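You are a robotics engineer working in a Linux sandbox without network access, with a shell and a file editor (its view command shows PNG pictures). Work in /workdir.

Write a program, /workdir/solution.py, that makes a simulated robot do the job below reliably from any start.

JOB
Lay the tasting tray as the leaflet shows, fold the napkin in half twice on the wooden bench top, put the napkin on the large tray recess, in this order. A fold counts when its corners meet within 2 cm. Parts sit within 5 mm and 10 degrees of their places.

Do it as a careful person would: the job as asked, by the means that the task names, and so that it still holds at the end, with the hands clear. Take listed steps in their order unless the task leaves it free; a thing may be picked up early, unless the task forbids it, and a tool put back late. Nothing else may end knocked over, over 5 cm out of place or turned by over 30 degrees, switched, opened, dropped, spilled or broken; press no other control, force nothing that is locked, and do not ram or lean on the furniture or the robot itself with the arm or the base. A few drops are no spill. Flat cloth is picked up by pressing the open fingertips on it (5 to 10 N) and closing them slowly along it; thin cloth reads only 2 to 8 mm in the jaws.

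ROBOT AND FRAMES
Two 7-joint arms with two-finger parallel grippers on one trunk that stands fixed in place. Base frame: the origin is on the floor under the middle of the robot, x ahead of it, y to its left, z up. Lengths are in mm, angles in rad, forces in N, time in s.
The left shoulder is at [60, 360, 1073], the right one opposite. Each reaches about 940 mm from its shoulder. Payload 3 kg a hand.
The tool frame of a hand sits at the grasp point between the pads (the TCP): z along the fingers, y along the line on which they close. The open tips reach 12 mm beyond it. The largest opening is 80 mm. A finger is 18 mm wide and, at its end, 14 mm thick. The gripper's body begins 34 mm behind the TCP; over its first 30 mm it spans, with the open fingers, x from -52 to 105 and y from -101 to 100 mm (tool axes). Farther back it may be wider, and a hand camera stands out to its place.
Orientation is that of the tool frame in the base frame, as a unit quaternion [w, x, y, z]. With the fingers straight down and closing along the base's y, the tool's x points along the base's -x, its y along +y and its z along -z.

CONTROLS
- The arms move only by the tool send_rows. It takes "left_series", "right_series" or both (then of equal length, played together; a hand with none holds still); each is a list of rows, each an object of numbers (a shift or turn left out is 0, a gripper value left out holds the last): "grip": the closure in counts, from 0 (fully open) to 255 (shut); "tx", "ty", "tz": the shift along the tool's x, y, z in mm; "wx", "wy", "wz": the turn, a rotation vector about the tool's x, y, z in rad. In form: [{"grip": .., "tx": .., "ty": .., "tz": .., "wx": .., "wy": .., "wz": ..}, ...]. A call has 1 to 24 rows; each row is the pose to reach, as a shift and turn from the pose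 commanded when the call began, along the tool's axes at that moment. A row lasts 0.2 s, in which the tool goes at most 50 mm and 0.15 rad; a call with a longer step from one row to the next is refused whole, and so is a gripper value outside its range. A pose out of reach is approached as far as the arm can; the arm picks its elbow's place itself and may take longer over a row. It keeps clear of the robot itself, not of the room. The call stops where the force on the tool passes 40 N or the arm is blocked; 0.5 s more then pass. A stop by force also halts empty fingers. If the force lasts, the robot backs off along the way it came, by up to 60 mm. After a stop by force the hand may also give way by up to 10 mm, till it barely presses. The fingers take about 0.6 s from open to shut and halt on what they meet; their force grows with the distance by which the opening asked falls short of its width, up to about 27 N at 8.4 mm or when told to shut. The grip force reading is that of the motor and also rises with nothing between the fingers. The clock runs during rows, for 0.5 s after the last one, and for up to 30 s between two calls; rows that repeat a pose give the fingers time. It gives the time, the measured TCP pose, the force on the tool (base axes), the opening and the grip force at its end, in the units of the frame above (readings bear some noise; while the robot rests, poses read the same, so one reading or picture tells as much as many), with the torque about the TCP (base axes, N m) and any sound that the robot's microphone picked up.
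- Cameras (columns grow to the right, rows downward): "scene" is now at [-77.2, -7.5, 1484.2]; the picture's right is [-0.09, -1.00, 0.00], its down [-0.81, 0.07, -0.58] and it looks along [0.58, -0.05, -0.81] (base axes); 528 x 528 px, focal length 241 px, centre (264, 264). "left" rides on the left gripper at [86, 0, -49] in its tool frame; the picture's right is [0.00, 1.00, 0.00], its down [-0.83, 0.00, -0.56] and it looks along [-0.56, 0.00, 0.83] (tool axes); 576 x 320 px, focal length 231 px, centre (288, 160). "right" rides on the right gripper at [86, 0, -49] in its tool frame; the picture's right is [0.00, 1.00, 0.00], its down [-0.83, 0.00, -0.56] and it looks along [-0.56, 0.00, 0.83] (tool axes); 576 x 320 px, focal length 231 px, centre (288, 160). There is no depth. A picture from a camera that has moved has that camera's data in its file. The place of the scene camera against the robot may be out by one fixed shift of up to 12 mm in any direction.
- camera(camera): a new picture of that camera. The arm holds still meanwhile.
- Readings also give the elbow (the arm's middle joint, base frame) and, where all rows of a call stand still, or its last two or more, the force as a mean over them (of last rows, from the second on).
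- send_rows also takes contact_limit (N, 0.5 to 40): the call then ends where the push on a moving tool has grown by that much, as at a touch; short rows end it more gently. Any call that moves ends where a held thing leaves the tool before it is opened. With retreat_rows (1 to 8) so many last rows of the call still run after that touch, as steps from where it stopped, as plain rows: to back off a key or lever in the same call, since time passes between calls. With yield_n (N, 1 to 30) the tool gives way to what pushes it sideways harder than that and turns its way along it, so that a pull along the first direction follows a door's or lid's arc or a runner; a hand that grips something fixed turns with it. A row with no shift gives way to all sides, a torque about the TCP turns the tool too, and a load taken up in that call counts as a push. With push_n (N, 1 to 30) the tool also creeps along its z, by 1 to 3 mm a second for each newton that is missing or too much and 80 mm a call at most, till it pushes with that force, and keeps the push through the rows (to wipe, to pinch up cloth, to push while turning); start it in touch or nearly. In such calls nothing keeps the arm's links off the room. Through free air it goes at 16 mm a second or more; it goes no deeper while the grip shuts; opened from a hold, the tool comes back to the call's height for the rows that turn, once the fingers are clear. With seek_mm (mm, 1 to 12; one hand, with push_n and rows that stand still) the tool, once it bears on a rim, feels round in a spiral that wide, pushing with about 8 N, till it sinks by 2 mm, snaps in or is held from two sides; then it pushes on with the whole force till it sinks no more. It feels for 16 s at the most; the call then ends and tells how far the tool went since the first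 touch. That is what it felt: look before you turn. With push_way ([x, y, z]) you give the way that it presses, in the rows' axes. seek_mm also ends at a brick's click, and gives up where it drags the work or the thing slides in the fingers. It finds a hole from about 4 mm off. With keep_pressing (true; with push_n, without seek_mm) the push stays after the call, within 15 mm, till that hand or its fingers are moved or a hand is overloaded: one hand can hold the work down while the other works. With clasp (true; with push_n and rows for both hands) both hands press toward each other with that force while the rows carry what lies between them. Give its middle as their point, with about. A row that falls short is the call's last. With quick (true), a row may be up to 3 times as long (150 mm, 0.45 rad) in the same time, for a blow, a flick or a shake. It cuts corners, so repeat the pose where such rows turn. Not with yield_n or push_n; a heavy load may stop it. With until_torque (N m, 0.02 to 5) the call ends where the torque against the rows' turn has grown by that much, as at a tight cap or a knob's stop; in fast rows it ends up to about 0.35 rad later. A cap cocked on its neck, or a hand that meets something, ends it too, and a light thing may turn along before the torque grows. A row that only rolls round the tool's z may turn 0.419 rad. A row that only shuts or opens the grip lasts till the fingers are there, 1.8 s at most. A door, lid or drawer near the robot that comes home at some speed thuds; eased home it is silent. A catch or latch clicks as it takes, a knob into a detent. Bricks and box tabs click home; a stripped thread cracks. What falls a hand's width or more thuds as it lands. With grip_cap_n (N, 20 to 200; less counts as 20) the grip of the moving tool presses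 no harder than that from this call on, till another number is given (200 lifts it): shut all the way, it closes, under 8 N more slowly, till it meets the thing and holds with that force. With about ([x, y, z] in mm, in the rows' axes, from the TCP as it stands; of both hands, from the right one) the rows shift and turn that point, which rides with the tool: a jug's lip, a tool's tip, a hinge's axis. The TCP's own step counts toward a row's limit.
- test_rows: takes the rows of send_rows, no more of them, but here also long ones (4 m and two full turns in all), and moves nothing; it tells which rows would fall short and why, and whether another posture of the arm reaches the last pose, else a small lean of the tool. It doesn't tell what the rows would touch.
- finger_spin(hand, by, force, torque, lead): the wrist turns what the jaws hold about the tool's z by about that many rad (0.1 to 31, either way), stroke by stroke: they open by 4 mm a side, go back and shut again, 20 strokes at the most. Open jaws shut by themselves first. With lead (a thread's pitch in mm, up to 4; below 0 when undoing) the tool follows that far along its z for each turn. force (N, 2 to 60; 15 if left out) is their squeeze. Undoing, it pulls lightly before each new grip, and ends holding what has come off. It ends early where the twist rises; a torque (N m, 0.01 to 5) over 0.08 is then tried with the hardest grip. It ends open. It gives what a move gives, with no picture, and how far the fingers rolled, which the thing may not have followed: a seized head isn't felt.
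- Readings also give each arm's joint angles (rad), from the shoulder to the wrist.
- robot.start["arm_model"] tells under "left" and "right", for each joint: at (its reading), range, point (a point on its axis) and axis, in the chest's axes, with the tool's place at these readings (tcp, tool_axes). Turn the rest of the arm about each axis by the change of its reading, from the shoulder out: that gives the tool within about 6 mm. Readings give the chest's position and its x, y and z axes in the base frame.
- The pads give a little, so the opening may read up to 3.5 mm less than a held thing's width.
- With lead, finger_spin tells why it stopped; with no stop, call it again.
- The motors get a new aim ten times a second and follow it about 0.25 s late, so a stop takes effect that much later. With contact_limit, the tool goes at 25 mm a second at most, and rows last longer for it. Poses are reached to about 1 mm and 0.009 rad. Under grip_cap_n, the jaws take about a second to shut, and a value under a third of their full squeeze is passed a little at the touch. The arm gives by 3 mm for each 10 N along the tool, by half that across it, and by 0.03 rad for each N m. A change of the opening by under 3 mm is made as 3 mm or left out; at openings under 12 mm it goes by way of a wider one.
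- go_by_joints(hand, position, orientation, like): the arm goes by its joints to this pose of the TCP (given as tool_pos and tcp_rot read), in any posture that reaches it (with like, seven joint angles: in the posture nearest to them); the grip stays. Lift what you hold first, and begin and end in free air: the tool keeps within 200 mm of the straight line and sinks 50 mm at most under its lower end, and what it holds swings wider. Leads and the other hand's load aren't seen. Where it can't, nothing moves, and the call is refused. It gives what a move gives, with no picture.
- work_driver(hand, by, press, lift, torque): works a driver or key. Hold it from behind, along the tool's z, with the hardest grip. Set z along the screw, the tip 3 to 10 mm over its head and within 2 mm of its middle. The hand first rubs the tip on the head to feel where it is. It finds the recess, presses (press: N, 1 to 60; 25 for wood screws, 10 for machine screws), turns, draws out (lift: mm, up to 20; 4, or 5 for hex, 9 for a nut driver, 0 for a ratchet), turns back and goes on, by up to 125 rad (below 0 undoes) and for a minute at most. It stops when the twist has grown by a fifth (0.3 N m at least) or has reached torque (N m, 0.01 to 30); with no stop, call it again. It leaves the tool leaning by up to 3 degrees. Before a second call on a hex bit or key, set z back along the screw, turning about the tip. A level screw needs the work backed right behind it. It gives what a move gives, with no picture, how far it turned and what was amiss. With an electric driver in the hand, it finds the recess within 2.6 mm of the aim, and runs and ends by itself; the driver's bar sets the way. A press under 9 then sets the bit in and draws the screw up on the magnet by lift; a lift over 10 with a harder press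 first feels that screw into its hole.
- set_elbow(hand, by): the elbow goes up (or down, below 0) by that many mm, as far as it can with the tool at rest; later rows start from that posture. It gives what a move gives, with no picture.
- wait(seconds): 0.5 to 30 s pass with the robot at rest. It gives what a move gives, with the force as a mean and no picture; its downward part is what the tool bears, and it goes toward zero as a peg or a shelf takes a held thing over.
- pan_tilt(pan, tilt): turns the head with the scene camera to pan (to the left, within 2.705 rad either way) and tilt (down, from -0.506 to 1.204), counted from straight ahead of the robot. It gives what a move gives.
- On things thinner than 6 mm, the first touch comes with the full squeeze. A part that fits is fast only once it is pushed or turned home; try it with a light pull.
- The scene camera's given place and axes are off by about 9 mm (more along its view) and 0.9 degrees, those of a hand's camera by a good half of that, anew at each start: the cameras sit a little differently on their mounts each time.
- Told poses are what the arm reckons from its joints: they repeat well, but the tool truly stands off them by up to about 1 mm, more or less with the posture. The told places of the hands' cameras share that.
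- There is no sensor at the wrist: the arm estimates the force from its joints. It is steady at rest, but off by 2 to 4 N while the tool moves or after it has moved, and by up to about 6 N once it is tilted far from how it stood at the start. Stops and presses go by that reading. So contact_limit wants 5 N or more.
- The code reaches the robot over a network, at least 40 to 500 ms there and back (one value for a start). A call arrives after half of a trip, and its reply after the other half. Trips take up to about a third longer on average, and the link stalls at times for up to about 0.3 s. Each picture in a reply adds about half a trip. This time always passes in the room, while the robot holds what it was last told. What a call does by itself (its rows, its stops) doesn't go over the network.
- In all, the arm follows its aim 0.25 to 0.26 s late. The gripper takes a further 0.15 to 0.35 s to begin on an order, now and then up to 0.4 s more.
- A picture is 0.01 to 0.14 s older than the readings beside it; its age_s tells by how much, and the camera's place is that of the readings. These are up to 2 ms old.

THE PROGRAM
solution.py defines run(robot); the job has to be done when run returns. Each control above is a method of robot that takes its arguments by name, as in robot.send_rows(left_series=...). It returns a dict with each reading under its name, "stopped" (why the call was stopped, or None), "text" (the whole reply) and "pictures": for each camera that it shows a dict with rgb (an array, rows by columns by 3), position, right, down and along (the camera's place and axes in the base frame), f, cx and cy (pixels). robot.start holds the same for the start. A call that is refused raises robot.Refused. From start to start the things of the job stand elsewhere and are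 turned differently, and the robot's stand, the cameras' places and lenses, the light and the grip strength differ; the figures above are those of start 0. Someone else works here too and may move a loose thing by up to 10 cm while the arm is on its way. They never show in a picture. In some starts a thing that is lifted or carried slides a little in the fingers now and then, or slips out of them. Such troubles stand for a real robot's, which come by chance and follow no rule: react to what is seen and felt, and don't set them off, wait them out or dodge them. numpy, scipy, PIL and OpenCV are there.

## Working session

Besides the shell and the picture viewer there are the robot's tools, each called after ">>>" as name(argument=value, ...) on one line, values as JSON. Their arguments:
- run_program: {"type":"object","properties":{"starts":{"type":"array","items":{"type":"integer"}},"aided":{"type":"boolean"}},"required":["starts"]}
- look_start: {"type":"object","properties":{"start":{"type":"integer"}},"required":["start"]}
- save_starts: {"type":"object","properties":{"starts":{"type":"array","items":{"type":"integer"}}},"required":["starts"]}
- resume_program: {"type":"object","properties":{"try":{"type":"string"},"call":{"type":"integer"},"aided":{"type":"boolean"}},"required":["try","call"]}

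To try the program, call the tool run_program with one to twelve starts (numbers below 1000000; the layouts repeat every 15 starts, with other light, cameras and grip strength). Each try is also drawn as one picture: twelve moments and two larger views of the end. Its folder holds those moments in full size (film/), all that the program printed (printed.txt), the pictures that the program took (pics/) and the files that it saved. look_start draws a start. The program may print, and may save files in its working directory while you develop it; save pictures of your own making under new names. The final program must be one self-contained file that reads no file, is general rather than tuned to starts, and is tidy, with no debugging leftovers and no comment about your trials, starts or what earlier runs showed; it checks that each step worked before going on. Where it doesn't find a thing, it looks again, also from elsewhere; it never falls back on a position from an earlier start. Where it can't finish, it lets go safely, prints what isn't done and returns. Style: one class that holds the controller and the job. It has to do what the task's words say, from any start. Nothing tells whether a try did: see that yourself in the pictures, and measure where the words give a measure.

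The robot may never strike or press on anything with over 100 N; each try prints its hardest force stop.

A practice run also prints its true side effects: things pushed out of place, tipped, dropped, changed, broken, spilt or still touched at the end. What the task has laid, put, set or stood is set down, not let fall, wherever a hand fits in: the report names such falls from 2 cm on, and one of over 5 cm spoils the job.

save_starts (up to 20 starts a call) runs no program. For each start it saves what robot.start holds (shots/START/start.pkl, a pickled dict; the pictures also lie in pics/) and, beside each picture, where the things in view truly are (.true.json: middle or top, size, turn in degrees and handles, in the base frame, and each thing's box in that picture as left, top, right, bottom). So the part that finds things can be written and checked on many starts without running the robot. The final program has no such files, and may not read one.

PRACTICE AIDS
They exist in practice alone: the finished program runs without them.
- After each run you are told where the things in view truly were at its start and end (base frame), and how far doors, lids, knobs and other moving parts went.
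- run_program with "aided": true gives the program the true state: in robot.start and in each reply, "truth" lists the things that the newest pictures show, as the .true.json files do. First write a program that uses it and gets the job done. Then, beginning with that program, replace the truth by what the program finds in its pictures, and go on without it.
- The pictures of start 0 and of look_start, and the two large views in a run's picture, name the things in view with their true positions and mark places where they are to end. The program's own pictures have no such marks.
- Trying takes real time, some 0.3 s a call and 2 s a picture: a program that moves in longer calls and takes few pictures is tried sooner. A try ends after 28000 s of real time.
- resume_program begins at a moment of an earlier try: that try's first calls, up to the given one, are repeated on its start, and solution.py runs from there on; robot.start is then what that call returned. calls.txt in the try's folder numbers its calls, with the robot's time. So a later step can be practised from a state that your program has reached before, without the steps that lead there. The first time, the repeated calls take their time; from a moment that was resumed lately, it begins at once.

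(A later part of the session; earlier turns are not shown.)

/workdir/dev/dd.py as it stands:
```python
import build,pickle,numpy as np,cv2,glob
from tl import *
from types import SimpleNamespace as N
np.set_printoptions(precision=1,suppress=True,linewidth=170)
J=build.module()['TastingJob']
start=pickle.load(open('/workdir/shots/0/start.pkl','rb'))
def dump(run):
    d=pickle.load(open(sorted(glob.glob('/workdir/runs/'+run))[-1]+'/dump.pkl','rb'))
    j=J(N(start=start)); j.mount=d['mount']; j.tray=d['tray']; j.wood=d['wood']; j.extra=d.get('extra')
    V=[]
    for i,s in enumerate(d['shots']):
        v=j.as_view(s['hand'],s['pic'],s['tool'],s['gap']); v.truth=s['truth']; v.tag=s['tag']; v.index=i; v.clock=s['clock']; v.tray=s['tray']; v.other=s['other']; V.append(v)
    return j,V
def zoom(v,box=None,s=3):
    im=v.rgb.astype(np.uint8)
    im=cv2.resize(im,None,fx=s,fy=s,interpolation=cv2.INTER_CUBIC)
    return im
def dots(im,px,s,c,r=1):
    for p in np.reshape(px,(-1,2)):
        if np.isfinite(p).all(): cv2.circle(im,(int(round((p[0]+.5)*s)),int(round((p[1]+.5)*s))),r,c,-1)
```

```bash
cd /workdir; cat dev/e_cloth.py dev/e_log.py dev/e_q.py
```

```text
class Cl(Dev):
    show_napkin = False
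    def note(self, t): self.log('NOTE', t)
    def own(self):
        nap = [t for t in getattr(self, 'last_truth', []) if t['name'] == 'napkin']
        return np.array(nap[0]['own_corners'], float) if nap else None
    def held_corner(self, hand):
        C = self.own()
        if C is None: return ''
        d = np.linalg.norm(C - self.pose(hand)[0], axis=1); k = np.argsort(d)
        return 'c%d@%.0f' % (k[0], d[k[0]]) + (' c%d@%.0f' % (k[1], d[k[1]]) if d[k[1]] < 70 else '')
    def snap0(self, tag):
        if 'truth' not in self.robot.start and not getattr(self, 'aided', False): return
        o = self.robot.camera(camera='scene')
        self.more = getattr(self, 'more', {}); self.scenes = getattr(self, 'scenes', [])
        self.scenes.append((tag, self.state['clock'], o['pictures']['scene'], o.get('truth', [])))
        if any(t['name'] == 'napkin' for t in o.get('truth', [])): self.last_truth = o['truth']
        self.extra = self.scenes
    def pinch(self, *a, **aims):
        ok = super().pinch(*a, **aims)
        for hand in aims:
            self.shoot(hand)
        self.log('pinch', *['%s y%.0f p%.0f gap %.1f %s;' % (h[0], self.yaw_of(h), np.degrees(np.arcsin(-self.pose(h)[1][2, 0])), self.gap(h), self.held_corner(h)) for h in aims])
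        return ok
    def touch_down(self, poses):
        super().touch_down(poses)
        self.log('touch', [(round(self.pose(h)[0][2] - p[2], 1), self.state[h + '_force'][2]) for h, (p, R) in poses.items()])
    def farthest_corner(self, o, way):
        c = super().farthest_corner(o, way); C = self.own()
        t = '' if C is None else 'c%d@%.0f' % (np.argmin(np.linalg.norm(C[:, :2] - c.tip, axis=1)), np.linalg.norm(C[:, :2] - c.tip, axis=1).min())
        self.log('corner', c.tip.round(), '%.0f open %.0f blunt %.0f' % (self.heading(c.inward), c.opening, c.blunt), c.sure, c.clean, t); return c
    def hanging_shape(self):
        S = super().hanging_shape(); C = self.own(); p = S[S[:, 2] < S[:, 2].min() + 4].mean(0); top = self.pose('left')[0]
        self.log('hangs', (p - top).round(), '' if C is None else (C[np.argsort(C[:, 2])[:2]] - p).round().tolist()); return S
    def catch_tip(self):
        super().catch_tip(); self.shoot('right')
        self.log('caught', self.gap('right'), 'y%.0f' % self.yaw_of('right'), self.held_corner('right'))
    def stretch(self, most):
        a = self.span(); s = super().stretch(most); self.log('stretch %.0f -> %.0f of %.0f' % (a, s, most), np.array(self.state['left_force'][:2])); return s
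    def find_lane(self, view):
        super().find_lane(view); self.log('lane', self.lane.origin, self.brink.origin, '%.1f' % self.brink.yaw); self.more = dict(getattr(self, 'more', {}), lane=self.lane.origin, brink=self.brink.origin)
    def call(self, control, **a):
        if 'contact_limit' in a and self.lane is not None:
            return TastingJob.call(self, control, **a)
        q = self.joints(a['hand']) if control == 'set_elbow' else None
        ok = super().call(control, **a)
        if q is not None: self.log('elbow', a['hand'][0], q[:3], self.joints(a['hand'])[:3])
        if control == 'wait' and self.lane is not None:
            self.snap('hang'); self.log('hung', *[(h[0], self.gap(h), self.held_corner(h)) for h in self.HANDS if self.has_cloth(h)])
        return ok
    def lane_xy(self, d): return (np.asarray(d)[..., :2] @ self.turn('z', self.LANE_YAW)[:2, :2]).round()
    def corner_list(self, lane=None):
        C = self.own(); lane = lane or self.lane
        if C is None: return ''
        L = np.c_[(C[:, :2] - lane.origin) @ self.turn('z', lane.yaw)[:2, :2], C[:, 2] - 740].round().astype(int)
        return ' '.join('%d,%d,%d' % tuple(c) for c in L)
    def pairs(self, n):
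        C = self.own()
        return '' if C is None else np.sort(np.linalg.norm(C[:, None] - C, axis=-1)[np.triu_indices(4, 1)])[:n].round().astype(int)
    def is_folded(self, o, long):
        r = self.rectangle(o); ok = super().is_folded(o, long)
        self.log('MARK folded', int(long), ok, '%.0fx%.0f fill %.2f' % (r.long, r.short, r.fill), self.pairs(2 if long > 200 else 6)); return ok
    def final(self):
        self.take_turn('left'); self.set_gap('left', 80)
        v = self.look_at('left', self.from_tray((0, 102, 0)), 330, 0, 0, (0, 10, 20, 30))
        t = [t for t in v.truth if t['name'] == 'napkin']
        if t: self.log('MARK final', (self.to_tray(t[0]['centre']) - [0, 102.3, 0]).round(), self.pairs(6))
    def take_two_corners(self, *a):
        self.log('STEP take_two_corners'); return super().take_two_corners(*a)
    def second_fold(self, *a):
        self.log('STEP second_fold'); super().second_fold(*a); self.snap('f2'); self.log('MARK f2 done', self.corner_list(self.strip))
    def strip_at_brink(self):
        s = self.strip = super().strip_at_brink(); self.log('MARK strip', s.origin, '%.1f len %.0f sides %.0f %.0f' % (s.yaw, s.length, s.side, s.far_side), self.corner_list(s)); return s
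    def far_corner(self, o, s):
        n = super().far_corner(o, s)
        if self.has_cloth('left'): self.log('MARK far', n, 'gap', self.gap('left'), self.corner_list(s))
        return n
    def carry_napkin(self, *a):
        self.log('STEP carry_napkin'); return super().carry_napkin(*a)
    def square_at(self, *a):
        o = super().square_at(*a); r = self.rectangle(o)
        self.log('MARK square', (self.to_tray(np.r_[r.middle, 0])[:2] - [0, 102.3]).round(), '%.0f %.0fx%.0f' % (self.wrap(r.yaw - self.tray[3], 90), r.long, r.short), self.pairs(6), 'tray', self.tray[[0, 1, 3]]); return o
    def lay_corners(self, tips, span):
        super().lay_corners(tips, span); self.snap('released')
        self.log('MARK laid', self.lane_xy(np.array(tips) - self.lane.origin).astype(int).tolist(), 'span %.0f' % span, self.corner_list())
    def trailing_corners(self, span):
        c = super().trailing_corners(span); self.log('MARK trailing', self.lane_xy(np.array([k.tip for k in c]) - self.lane.origin).astype(int).tolist(), ''.join('FT'[bool(k.clean)] for k in c), self.corner_list()); return c
    def see_corner(self, near):
        c = super().see_corner(near); C = self.own()
        if C is not None:
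            k = np.argsort(np.linalg.norm(C[:, :2] - c.tip, axis=1))[:2]; F = self.turn('z', self.heading(c.inward))[:2, :2]
            self.log('MARK tips', *['c%d %s z%.0f' % (i, ((C[i, :2] - c.tip) @ F).round().astype(int), C[i, 2] - 740) for i in k])
        return c
    def hover_corners(self, tips, span, back, height):
        super().hover_corners(tips, span, back, height)
        if back == 0: self.shoot('left'); self.log('hover', self.lane_xy(np.array(tips) - self.lane.origin).astype(int).tolist(), self.corner_list())
    def snap(self, tag):
        self.snap0(tag)
        if tag == 'hang': self.log('inhang', self.corner_list(self.brink))


import pickle, traceback, time, os
np.set_printoptions(precision=1, suppress=True, linewidth=170)
class Dev(TastingJob):
    out = None
    def log(self, *a):
        if Dev.out is None: Dev.out = open('log.txt', 'w')
        print('%.0f' % self.state['clock'], *a, file=Dev.out, flush=True)
    def shoot(self, hand):
        o = self.robot.camera(camera=hand)
        v = self.as_view(hand, o['pictures'][hand], self.pose(hand), self.gap(hand))
        v.truth = o.get('truth', [])
        self.last_truth = v.truth
        self.shots = getattr(self, 'shots', [])
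        import inspect
        tag = '/'.join(f.function for f in inspect.stack()[1:5] if f.function not in ('look_at', 'wrapped', 'run', '<listcomp>', '<module>', '_run_code', '_run_module_as_main'))
        v.index = len(self.shots)
        self.shots.append(dict(hand=hand, pic=o['pictures'][hand], tool=v.tool, gap=v.gap, truth=v.truth, tag=tag, clock=self.state['clock'],
                               tray=None if self.tray is None else self.tray.copy(), other=self.pose('left' if hand == 'right' else 'right')))
        nap = [t for t in v.truth if t['name'] == 'napkin']
        if nap and getattr(self, 'show_napkin', False): self.log('   shot', v.index, hand, tag, np.array(nap[0]['own_corners']).astype(int).tolist(), nap[0]['lies_open'])
        return v
    def call(self, control, **a):
        ok = super().call(control, **a)
        if not ok: self.log('  STOP', self.state['stopped'][:70].replace('the force on the tool','F').replace('stopped in ','').replace('changed by as much as','chg'), 'z', [(round(float(self.pose(h)[0][2]),1), self.state[h+'_force']) for h in self.HANDS if h+'_series' in a])
        extra = [x for x in self.state['text'].split('\n') if not x.startswith(('left', 'right', 'chest', 'head', 'clock', 'stopped'))]
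        extra = [x for x in extra if x.strip() and 'stops so far' not in x and 'picture' not in x]
        if extra: self.log('  TEXT', str(extra)[:160])
        return ok
    def truth_of(self, part):
        key = {'cake': 'petit', 'fork': 'fork', 'card': 'card'}[part.kind]
        c = part.place + (27 * part.rot[:, 0] if part.kind == 'fork' else -4.4 * part.rot[:, 2] if part.kind == 'card' else 0)
        T = [t for t in self.last_truth if key in t['name']]
        if not T: return ''
        t = min(T, key=lambda t: np.linalg.norm(t['centre'] - c))
        return 'err %s yaw %.0f tilt %s/%.0f' % (c - t['centre'], self.wrap(self.heading(part.rot[:, 0]) - t['yaw'] - 90, 90), t['tilt'], np.degrees(np.arccos(min(1, part.rot[2, 2]))))
    def inspect(self, slot):
        p = super().inspect(slot); self.log('inspect', slot, p.place, '%.2f' % p.support, self.truth_of(p)); return p
    def search_for(self, slot):
        self.log('search', slot); super().search_for(slot)
    def pick(self, slot, hand, plan):
        ok = super().pick(slot, hand, plan)
        self.log('pick', slot, hand, ok, 'cost %.1f' % plan.cost, plan.hold[0], 'pitch %.0f' % np.degrees(np.arcsin(plan.hold[1][2, 0])), 'lean', plan.lean, 'gap', self.gap(hand), self.state[hand + '_grasp_force']); return ok
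    def put_down(self, slot, hand, plan, relay):
        h = plan.hold[0].copy()
        try: r = super().put_down(slot, hand, plan, relay)
        except self.Trouble as e: self.log('TROUBLE', e); raise
        if np.abs(h - plan.hold[0]).max() > 1: self.log('  HOLD changed', slot, h, plan.hold[0])
        return r
    def route(self, slot, hand, hold, place, rot):
        t = time.process_time(); w = super().route(slot, hand, hold, place, rot)
        top = max(p[2] for p, _ in w) - self.bench - hold[0][2] - self.STANCE[self.loose[slot].kind]
        self.log('  route', slot, len(w), 'top %.0f' % top, 'HIGH' if top > 45 else '', 'cpu %.1f' % (time.process_time() - t)); return w
    def carry(self, slot, hand, hold, place, rot):
        try: super().carry(slot, hand, hold, place, rot)
        finally:
            if 'truth' in self.robot.start:
                self.shoot(hand); self.log('  carried', slot, self.gap(hand), self.truth_of(self.held_part(hand, self.loose[slot], hold)))
    def set_gap(self, hand, gap, rows=1, **k):
        if gap == 14 and self.lane is None and 'truth' in self.robot.start:
            self.shoot(hand); t=[t for t in self.last_truth if 'card' in t['name']]
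            if t: self.log('  card before release', self.to_tray(t[0]['centre']), t[0]['tilt'], self.to_tray(self.pose(hand)[0]))
        return super().set_gap(hand, gap, rows, **k)
    def follow(self, paths, **k):
        ok = super().follow(paths, **k)
        if not ok and not self.state['stopped']: self.log('  SHORT', {h: (self.pose(h)[0], p[-1][0], self.joints(h)) for h, p in paths.items()})
        return ok
    def measure_seated(self, slot, views):
        part, ok = super().measure_seated(slot, views)
        self.log('seated', slot, ok, part.place - self.seat(slot).place, '%.2f' % part.support, self.truth_of(part)); return part, ok
    def dump(self):
        pickle.dump(dict(shots=getattr(self, 'shots', []), mount=self.mount, tray=self.tray, wood=self.wood, laid=self.laid, extra=getattr(self, 'extra', None), model=self.model, more=getattr(self, 'more', {})), open('dump.pkl', 'wb'))


def run(robot):
    j = Cl(robot)
    try:
        for view in j.calibrate():
            j.note_parts(view)
        for slot in j.CAKES + ("card",):
            if slot not in j.loose: j.search_for(slot)
        for slot in j.CAKES + ("card",):
            if j.to_tray(j.loose[slot].place)[1] > 225: j.lay(slot)
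        j.log('LAID')
        j.do_napkin()
        j.final()
    except Exception:
        j.log(traceback.format_exc())
    j.dump()
```

```bash
cd /workdir; ls runs | tail -12; ls runs/052_start3 runs/052_start3/film; ls start0 start0/pics; cat dev/hs.py dev/lr.py dev/sv.py
```

```text
048_start2
049_start2
050_start2
051_start2
052_start11
052_start12
052_start13
052_start14
052_start3
052_start4
052_start8
052_start9
runs/052_start3:
calls.txt
dump.pkl
film
film.png
log.txt
pics
printed.txt
solution.py

runs/052_start3/film:
00_0s.png
01_26s.png
02_67s.png
03_90s.png
04_116s.png
05_164s.png
06_206s.png
07_289s.png
08_348s.png
09_422s.png
10_554s.png
11_592s.png
start0:
pics

start0/pics:
000_left.json
000_left.png
000_right.json
000_right.png
000_scene.json
000_scene.png
import sys,glob,pickle
from dd import *
# hs.py RUN cols size [i j ...]: crops of the scene pictures taken while the napkin hangs
def crop(pic,truth,size):
    pos=np.array(pic['position']); A=np.array([pic[k] for k in('right','down','along')])
    pr=lambda p:(lambda l:np.array([pic['cx'],pic['cy']])+pic['f']*l[...,:2]/l[...,2:])((np.array(p,float)-pos)@A.T)
    t=[t for t in truth if t['name']=='napkin']
    if not t: return np.zeros((size,size,3),np.uint8)
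    C=pr(t[0]['own_corners']); c=(C.max(0)+C.min(0))/2; h=70; s=size/(2*h)
    M=np.array([[s,0,size/2-s*c[0]],[0,s,size/2-s*c[1]]])
    im=cv2.warpAffine(np.asarray(pic['rgb'])[...,:3].astype(np.uint8),M,(size,size),flags=cv2.INTER_CUBIC)
    for k,p in enumerate(C): 
        q=tuple(int(v) for v in (p-c)*s+size/2); cv2.circle(im,q,2,(255,0,0),-1); cv2.putText(im,str(k),(q[0]+3,q[1]-3),0,0.45,(255,255,0))
    return im
if __name__=='__main__':
    ims=[];lab=[]
    for name in sys.argv[1].split(','):
        D=pickle.load(open('/workdir/runs/%s/dump.pkl'%name,'rb'))
        for i,(tag,clock,pic,truth) in enumerate(D['extra']):
            if len(sys.argv)<=4 or str(i) in sys.argv[4:]: ims.append(crop(pic,truth,int(sys.argv[3]))); lab.append('%s %d t%.0f'%(name[9:],i,clock))
    sheet(ims,int(sys.argv[2]),'/tmp/a.png',lab,1); print(len(ims))
import sys
from dd import *
# lr.py RUN cols scale hand(l/r/b) t0 t1 [crop x0 y0 x1 y1]: a run's pictures in order, upright, with true corners
j,V=dump(sys.argv[1]); s=float(sys.argv[3]); ims=[];lab=[]
for v in V:
    if (sys.argv[4]=='b' or v.hand[0]==sys.argv[4]) and float(sys.argv[5])<=v.clock<=float(sys.argv[6]):
        im=np.clip(zoom(v,s=s)*(200/np.percentile(v.rgb[...,0],85)),0,255).astype(np.uint8)
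        for tt in v.truth:
            if tt['name']=='napkin':
                for k,p in enumerate(j.project(v,np.array(tt['own_corners'],float))):
                    q=tuple(int(x) for x in np.clip((p+.5)*s,-999,9999)); cv2.circle(im,q,3,(255,0,0),1); cv2.putText(im,str(k),(q[0]+3,q[1]-3),0,0.5,(255,255,0))
        if len(sys.argv)>7:
            x0,y0,x1,y1=[int(float(a)*s) for a in sys.argv[7:11]]; im=im[y0:y1,x0:x1]
        ims.append(np.ascontiguousarray(im)); lab.append('t%.0f %s'%(v.clock,v.hand[0]))
sheet(ims,int(sys.argv[2]),'/tmp/a.png',lab,1); print(len(ims))
import sys,glob
from dd import *
# sv.py RUNPREFIX cols scale tag... : top views (ortho) with true corners, of the pictures whose tag holds one of the words
def top(j,v,s=1.0,box=None):
    x0,x1,y0,y1=box or (530,950,j.tray[1]+170,j.tray[1]+650)
    xs=x1-(np.arange(int((x1-x0)*s))+.5)/s; ys=y1-(np.arange(int((y1-y0)*s))+.5)/s
    X=np.stack(np.broadcast_arrays(xs[:,None],ys[None,:],j.bench+2),-1)
    im=j.sample(v.rgb,j.project(v,X)); im=np.clip(im*(200/np.percentile(v.rgb[...,0],85)),0,255).astype(np.uint8)
    P=lambda p:(int((y1-p[1])*s),int((x1-p[0])*s))
    for t in v.truth:
        if t['name']=='napkin':
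            for k,c in enumerate(t['own_corners']):
                col=(255,0,0) if c[2]<760 else (255,255,0)
                cv2.circle(im,P(c),3,col,1); cv2.putText(im,'%d'%k,P(np.array(c)+[3,-3,0]),0,0.45,col)
    return im
if __name__=='__main__':
    ims=[];lab=[]
    for d in sorted(glob.glob('/workdir/runs/'+sys.argv[1]+'*'),key=lambda s:int(s.split('start')[-1].split('_')[0])):
        name=d.split('/')[-1]; j,V=dump(name)
        for v in V:
            if any(k in v.tag or k==str(v.index) for k in sys.argv[4:]):
                ims.append(top(j,v,float(sys.argv[3]))); lab.append('%s %d t%.0f %s %s'%(name[9:],v.index,v.clock,v.hand[0],v.tag[:18]))
    sheet(ims,int(sys.argv[2]),'/tmp/a.png',lab,1); print(len(ims))
```

View /workdir/runs/052_start3/film.png

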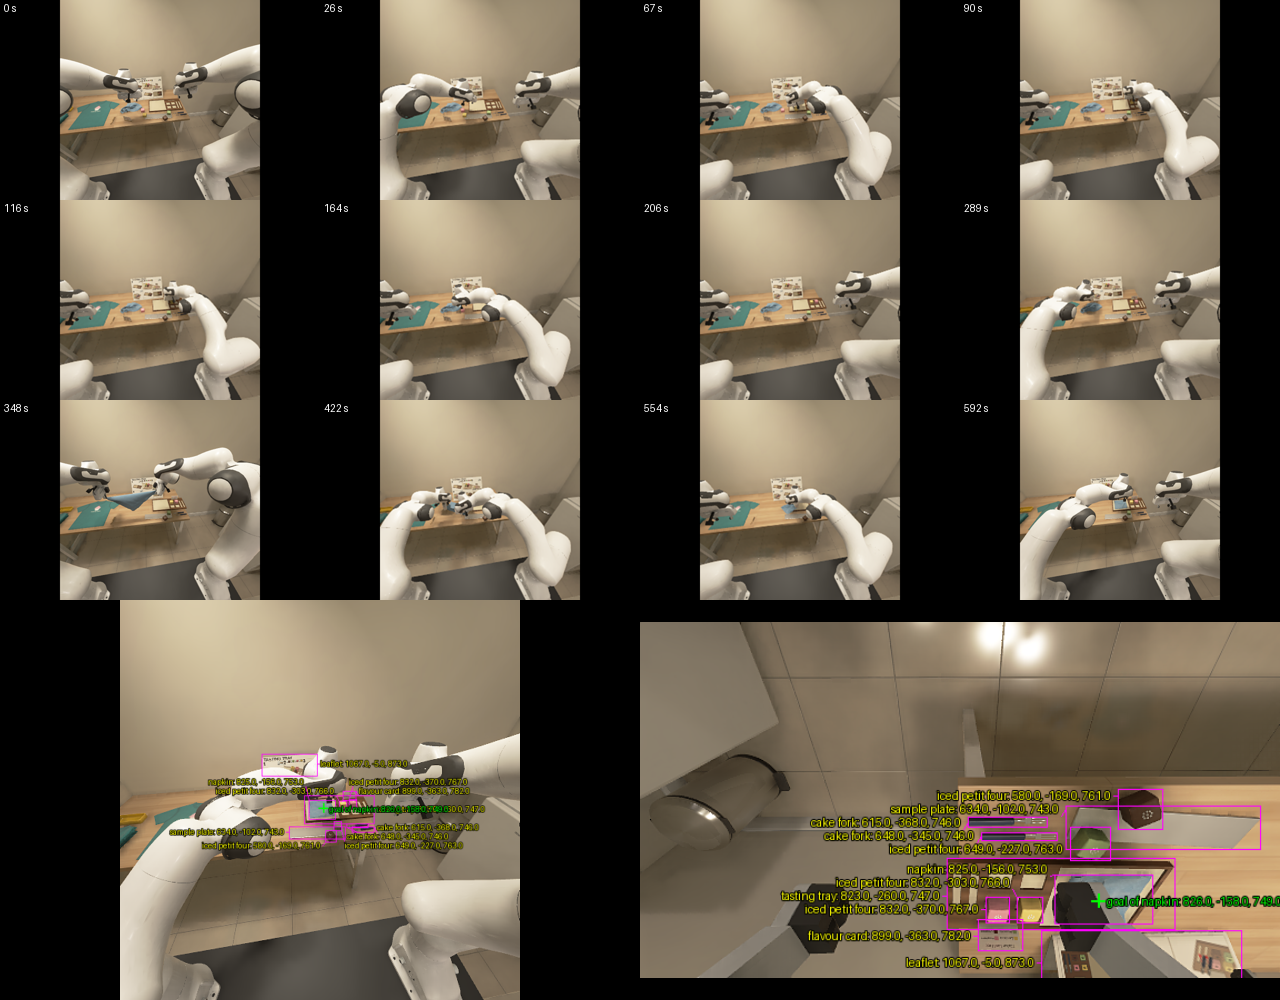

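View /workdir/start0/pics/000_scene.png

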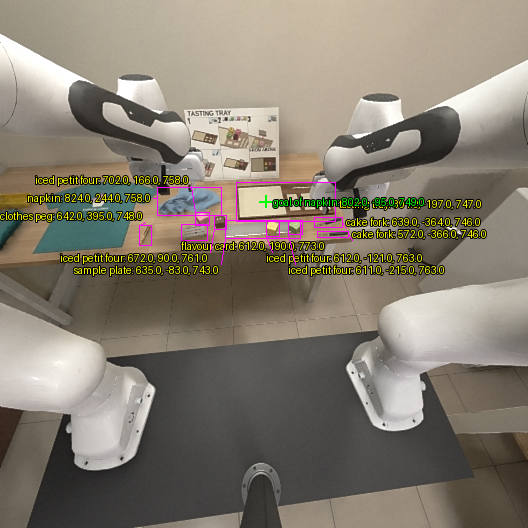

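```bash
cd /workdir/dev; python3 sv.py 052 6 0.6 survey_napkin
```

```text
62
```

View /tmp/a.png

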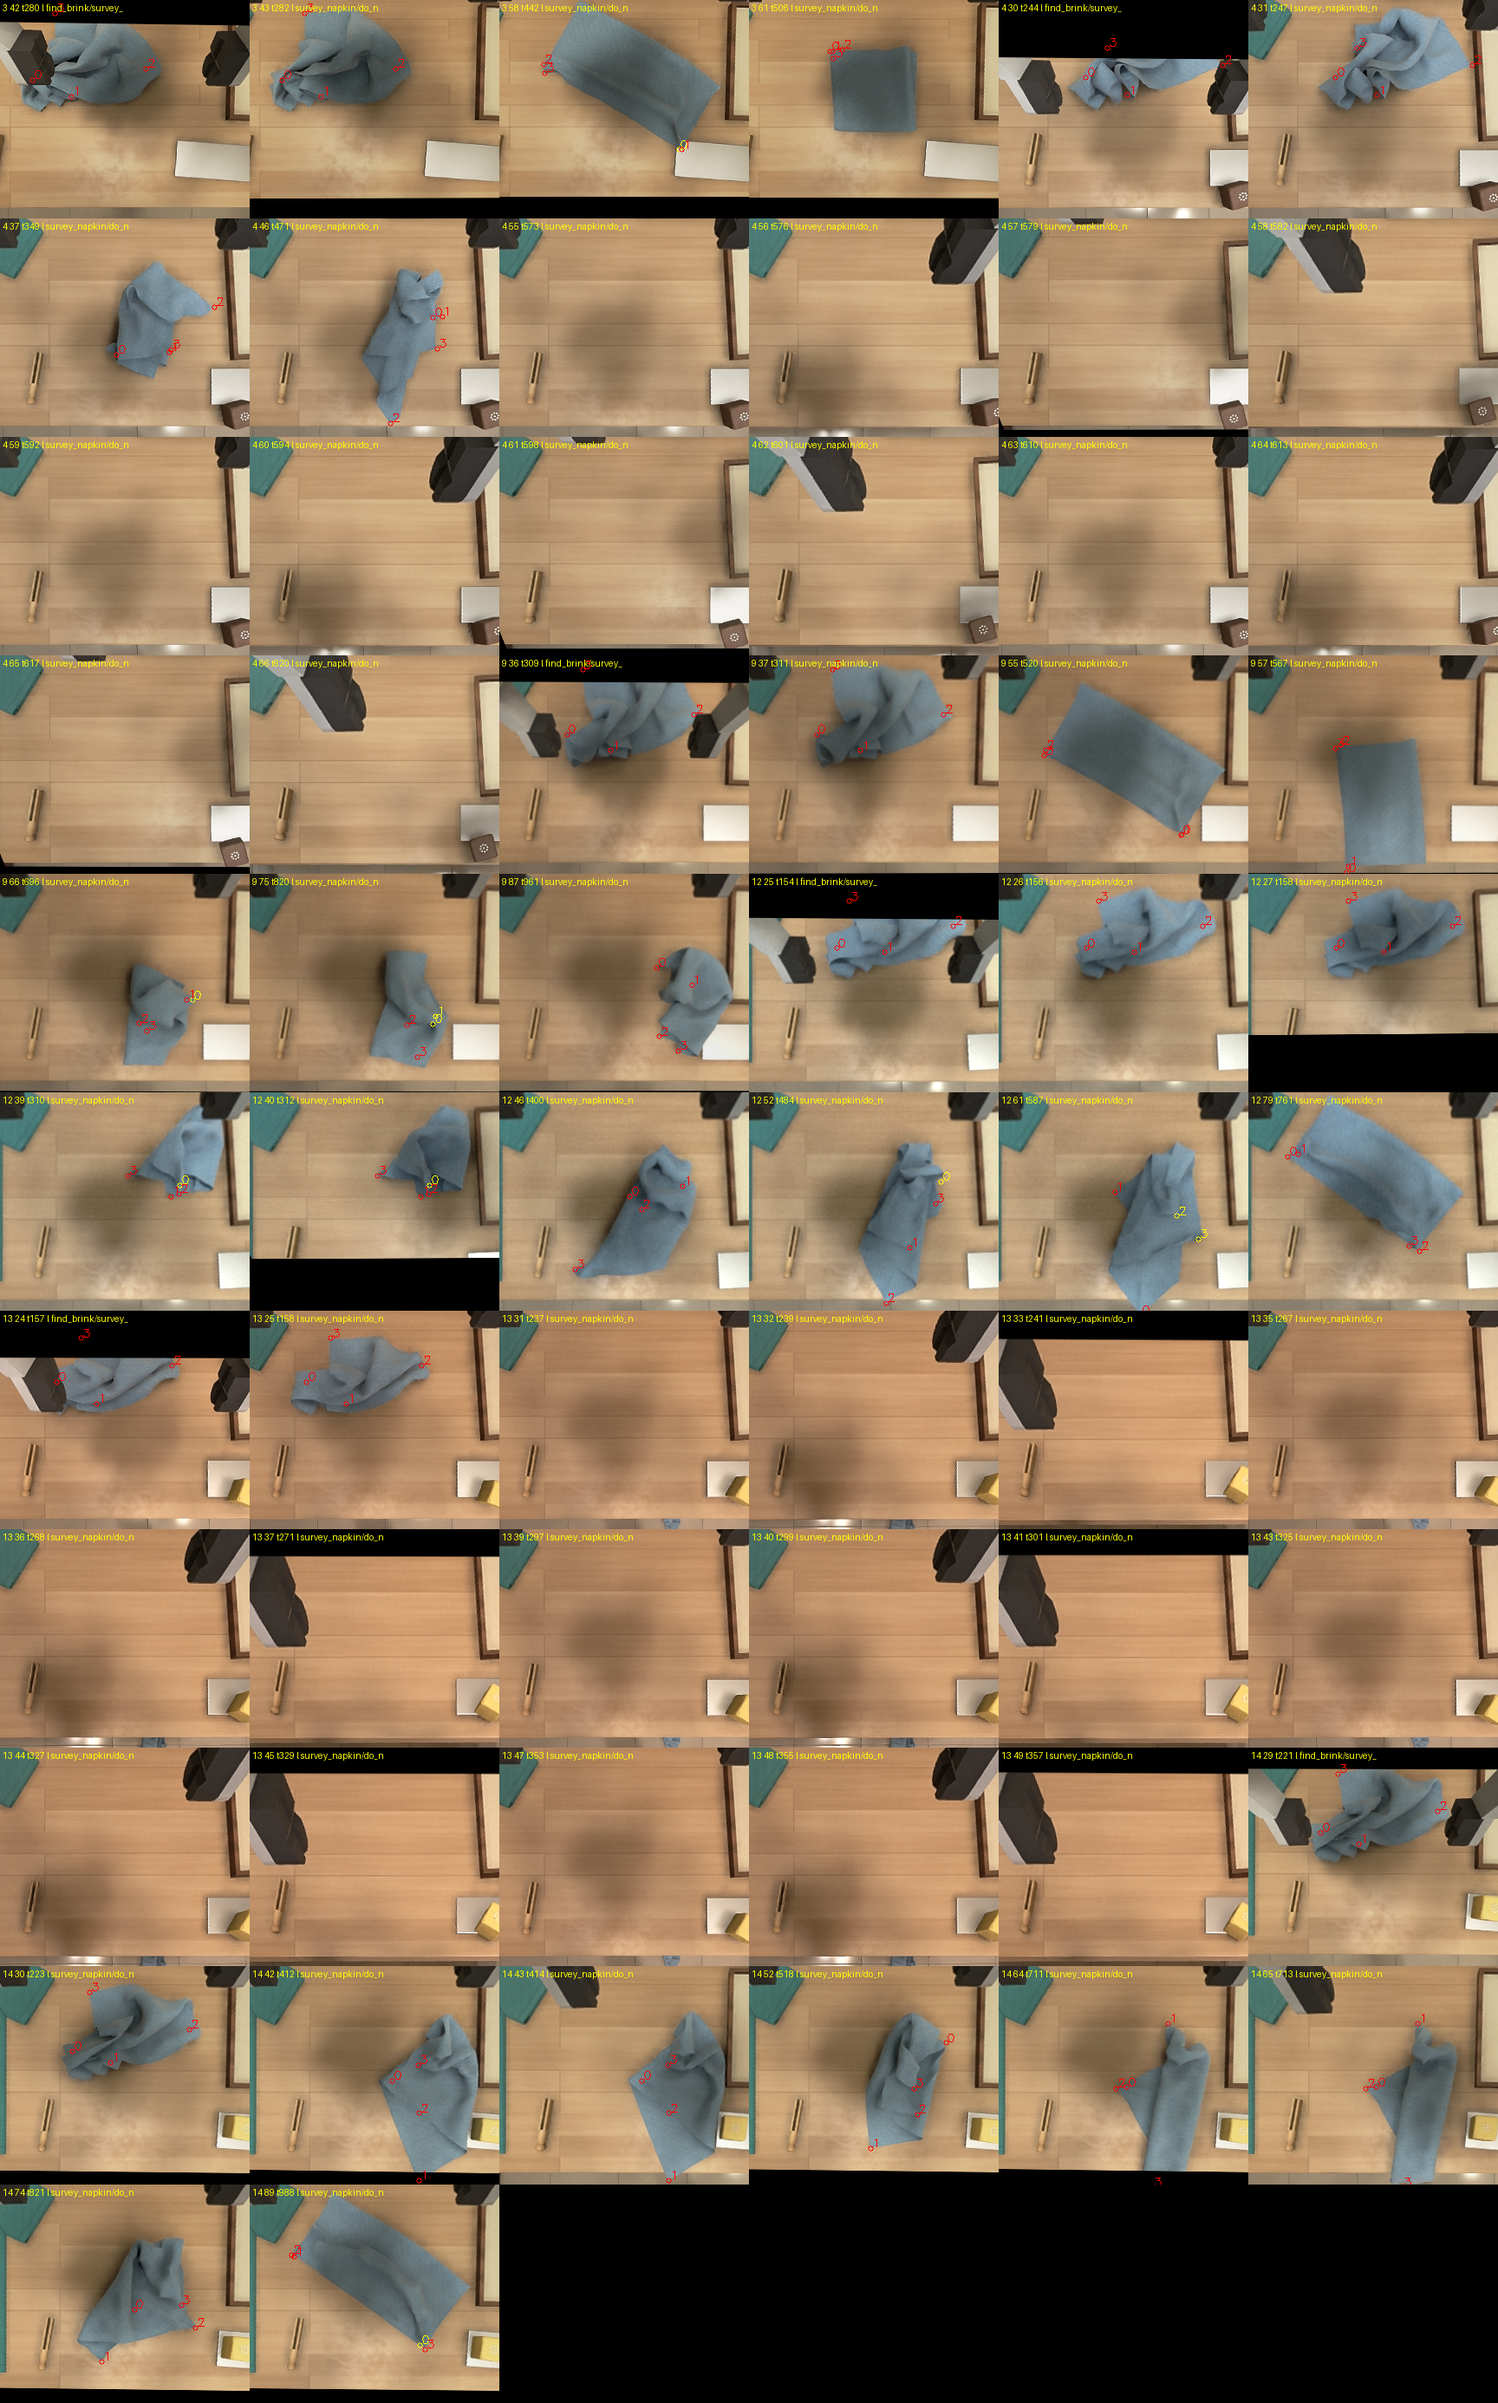

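```bash
cd /workdir/dev
sed -n '/def rim_hold/,/folding the napkin/p;' old7_p7.txt | head -120; grep -n "def " old7_p7.txt old7_p6.txt | tr '\n' ' ' | cut -c1-2500; sed -n '/^class Cl/,$p' ../runs/050_start2/solution.py | sed -n '/^def run/,$p' | cut -c1-220 | head -60; cat ../runs/050_start2/log.txt | tail -20; tail -3 ../runs/050_start2/calls.txt
```

```text
    def rim_hold(self, outline):
        """A place within the left hand's reach on the rim, a hand's width from one of the corners:
        best on a straight edge beside a square corner."""
        holds = []
        for corner, side in itertools.product(self.corners(outline), (-1, 1)):
            flaws = (self.crookedness(outline, corner.index + 8 * side, corner.index + 105 * side)
                     + abs(corner.opening - 90) / 6 + min(corner.blunt, 12) / 2 + 20 * (not corner.sure))
            holds.append((flaws, self.corner_at(outline, (corner.index + 80 * side) % len(outline.points), (2, 20))))
        for _, hold in sorted(holds, key=lambda entry: entry[0]):
            if self.pinching_pose("left", *self.aim_at(hold, (0, 180)), self.PINCH_GAP):
                return hold
        return self.farthest_corner(outline, [-1, 0])

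    def take_two_corners(self, outline):
        """Gets two neighbouring corners into the hands. Hung from its rim, the napkin has a corner lowest; hung
        from the rim and that corner, it has a neighbour of it lowest, which is drawn onto the bench and pinched."""
        if not self.pinch(left=self.aim_at(self.rim_hold(outline), (0, 180))):
            raise self.Trouble("the pinch at the napkin's rim caught nothing")
        yaw = float(np.clip(self.yaw_of("left"), -170, 70))
        self.lift_clear("left")
        self.lead(25, left=[((outline.points.mean(0) + self.spot(self.lane, 70)) / 2, 360, yaw),
                            (self.spot(self.brink, 90, -30), 570, yaw)])
        self.call("wait", seconds=1.5)
        self.catch_tip()
        length, stances = self.span(), ((-yaw, 0), (90, 30))
        self.along(self.brink, [(70, 340)], length - 60, 10, step=20, stances=((-yaw, 0), (80, 75)))
        self.along(self.brink, [(60, 340)], length - 40, 10, stances=stances)
        span = self.stretch(length + 50)
        if span < 315:
            raise self.Trouble("the napkin is not held by its rim")
        self.call("wait", seconds=1.0)
        self.along(self.brink, [(-55, 330), (-55, 130), (60, 110)], span, 20, step=18, stances=stances)
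        self.lead_pair([(self.spot(self.brink, 265, 10), 110)], -8, span - 5, stances, step=14)
        self.lead(left=[(self.spot(self.brink, 290, min(span / 2 - 30, 130)), 40, yaw)])
        self.release("left")
        self.take_corner(self.spot(self.brink, 95, 20))

    def put_napkin_down(self):
        """Gives up a hold on the napkin. Hung from one corner and drawn over the bench's front edge,
        it comes to lie in a heap from which the opposite corner stands out flat."""
        holders = [hand for hand in self.HANDS[::-1] if self.has_cloth(hand)]
        holder = min(holders, key=lambda hand: self.gap(hand) > self.ONE_LAYER, default=None)
        self.release(*(hand for hand in self.HANDS if hand != holder))
        if holder:
            self.take_turn(holder)
            here, yaw = self.pose(holder)[0], float(np.clip(self.yaw_of(holder), -90, 90))
            stations = [(here, max(here[2] - self.bench, 300))] + [
                (self.spot(self.brink, along, across), height)
                for along, across, height in ((20, 60, 460), (-35, 100, 460), (-35, 100, 300), (240, -45, 235), (225, -30, 50))]
            self.follow({holder: [self.reaching(holder, self.over_bench(point, height), yaw) for point, height in stations]},
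                        step=20)
            self.release(holder)

    # ------------------------------------------------------------------ folding the napkin
old7_p7.txt:7:    def find_lane(self, view): old7_p7.txt:30:    def find_brink(self): old7_p7.txt:45:    def brink_points(self, view, middle): old7_p7.txt:60:    def spot(self, lane, along, across=0.0): old7_p7.txt:64:    def along(self, lane, stations, span, across=0.0, step=14.0, **options): old7_p7.txt:69:    def survey_napkin(self): old7_p7.txt:92:    def rim_hold(self, outline): old7_p7.txt:105:    def take_two_corners(self, outline): old7_p7.txt:129:    def put_napkin_down(self): old7_p7.txt:147:    def near_corners(self, outlines, yaw): old7_p7.txt:153:    def trailing_corners(self, span): old7_p7.txt:162:    def draw_out(self): old7_p7.txt:179:    def lay_corners(self, tips, span): old7_p7.txt:190:    def first_fold(self, outline): old7_p7.txt:207:    def strip_at_brink(self): old7_p7.txt:224:    def on_lane(self, lane, points): old7_p7.txt:227:    def far_corner(self, outline, strip): old7_p7.txt:236:    def slide_to_brink(self, outline): old7_p7.txt:249:    def second_fold(self, outline): old7_p7.txt:256:        def station(along, height, roll, side=strip.side): old7_p7.txt:281:    def flatten_corner(self, hand, tip, way, turn): old7_p7.txt:293:    def square_at(self, point, hand, yaw, height): old7_p7.txt:302:    def carry_napkin(self, outline): old7_p7.txt:321:    def centre_napkin(self): old7_p7.txt:336:    def seat_of_napkin(self): old7_p7.txt:339:    def is_folded(self, outline, long): old7_p7.txt:343:    def do_napkin(self): old7_p6.txt:3:    def napkin_outline(self, view, height=2.0): old7_p6.txt:23:    def corner_at(self, outline, index, legs=(10, 45)): old7_p6.txt:40:    def farthest_corner(self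, outline, way): old7_p6.txt:43:    def corners(self, outline): old7_p6.txt:51:    def crookedness(self, outline, first, last): old7_p6.txt:56:    def rectangle(self, outline): old7_p6.txt:63:    def hanging_shape(self): old7_p6.txt:90:    def level(self, yaw): old7_p6.txt:93:    def over_bench(self, point, height): old7_p6.txt:96:    def reaching(self, hand, place, yaw, pitch=0.0): old7_p6.txt:108:    def pinching_pose(self, hand, point, yaws, gap, floor=0.0): old7_p6.txt:119:    def has_cloth(self, hand): old7_p6.txt:122:    def touch_down(self, poses): old7_p6.txt:128:    def bear_on(self, gap, floor=0.0, **aims): old7_p6.txt:139:    def rise(self, *hands): old7_p6.txt:142:    def pinch(self, gap=PINCH_GAP, **aims): old7_p6.txt:152:    def unpinch(self, gap=PINCH_GAP, floor=0.0, **shifts): old7_p6.txt:167:    def shove(self, hand, point, yaw, g
def run(robot):
    j = begin(robot)
    try:
        j.shoot('left'); j.shoot('right')
        lane = Record(origin=np.array([550.0, 215.0]), yaw=-8.0)
        span = hang(j, lane, -65); mark(j, 'hang', lane); j.shoot('right')
        j.along(lane, [(-65, 330)], span, stances=((90, 40), (90, 0))); j.shoot('left'); j.shoot('right'); mark(j, 'look', lane)
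        j.along(lane, [(-65, 330)], span, stances=((45, 0), (120, 0))); j.shoot('right'); mark(j, 'r120', lane)
        j.along(lane, [(-65, 170), (90, 170), (205, 130), (290, 45)], span, stances=((60, 15), (90, 25)))
        mark(j, 'down', lane); j.release('left'); j.set_gap('left', 80)
        for y in (0, -60):
            j.look_at('left', j.over_bench(j.spot(lane, 170, y), 0), 330, -60, -15, (0, 10, 20, 30))
        j.release('right'); j.park('right')
        j.look_at('left', j.over_bench(j.spot(lane, 170, 0), 0), 330, 0, -15, (0, 10, 20, 30)); mark(j, 'free', lane)
    except Exception:
        j.log(traceback.format_exc())
    j.dump()
340 stretch 221 -> 245 of 304 [-1.7  0.4]
342 MARK hang -77,-134,329 -57,-112,77 -81,118,31 -73,131,334
346 MARK look -64,-140,328 -73,-139,63 -86,131,46 -65,135,326
351 MARK r120 -56,-137,329 -93,-122,67 -88,134,32 -73,130,334
363 MARK down 294,-137,47 94,-140,38 19,132,9 283,133,45
394 MARK free 378,-117,15 94,-139,37 22,133,8 330,133,20
181 393.9 s send_rows
182 394.5 s camera
183 395.3 s camera
```

```bash
cd /workdir/dev; python3 lr.py 050_start2 3 0.8 b 345 400; sed -n '/def see_corner/,$p' old7_p6.txt
```

```text
6
    def see_corner(self, near):
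        """A close look at the corner that points towards the robot."""
        self.set_gap("left", 80)
        for _ in range(2):
            view = self.look_at("left", self.over_bench(near, 0), 230, 0, -15, (0, 10, 20, 30, 40))
            outline = view and self.napkin_outline(view)
            if not outline:
                break
            corner = self.farthest_corner(outline, [-1, 0])
            if corner.sure:
                return corner
            near = corner.tip
        raise self.Trouble("the napkin's corner is not where it was laid")

    def take_corner(self, near):
        """The left hand pinches the corner that is expected at a place, and only that one."""
        for deeper in (0, 4):
            corner = self.see_corner(near)
            near = corner.tip
            if self.pinch(left=self.aim_at(corner, (0, -25), deeper)):
                if self.gap("left") > self.ONE_LAYER:
                    raise self.Trouble("the pinch at a corner caught more than one layer")
                return
        raise self.Trouble("the pinch at a corner caught nothing")
```

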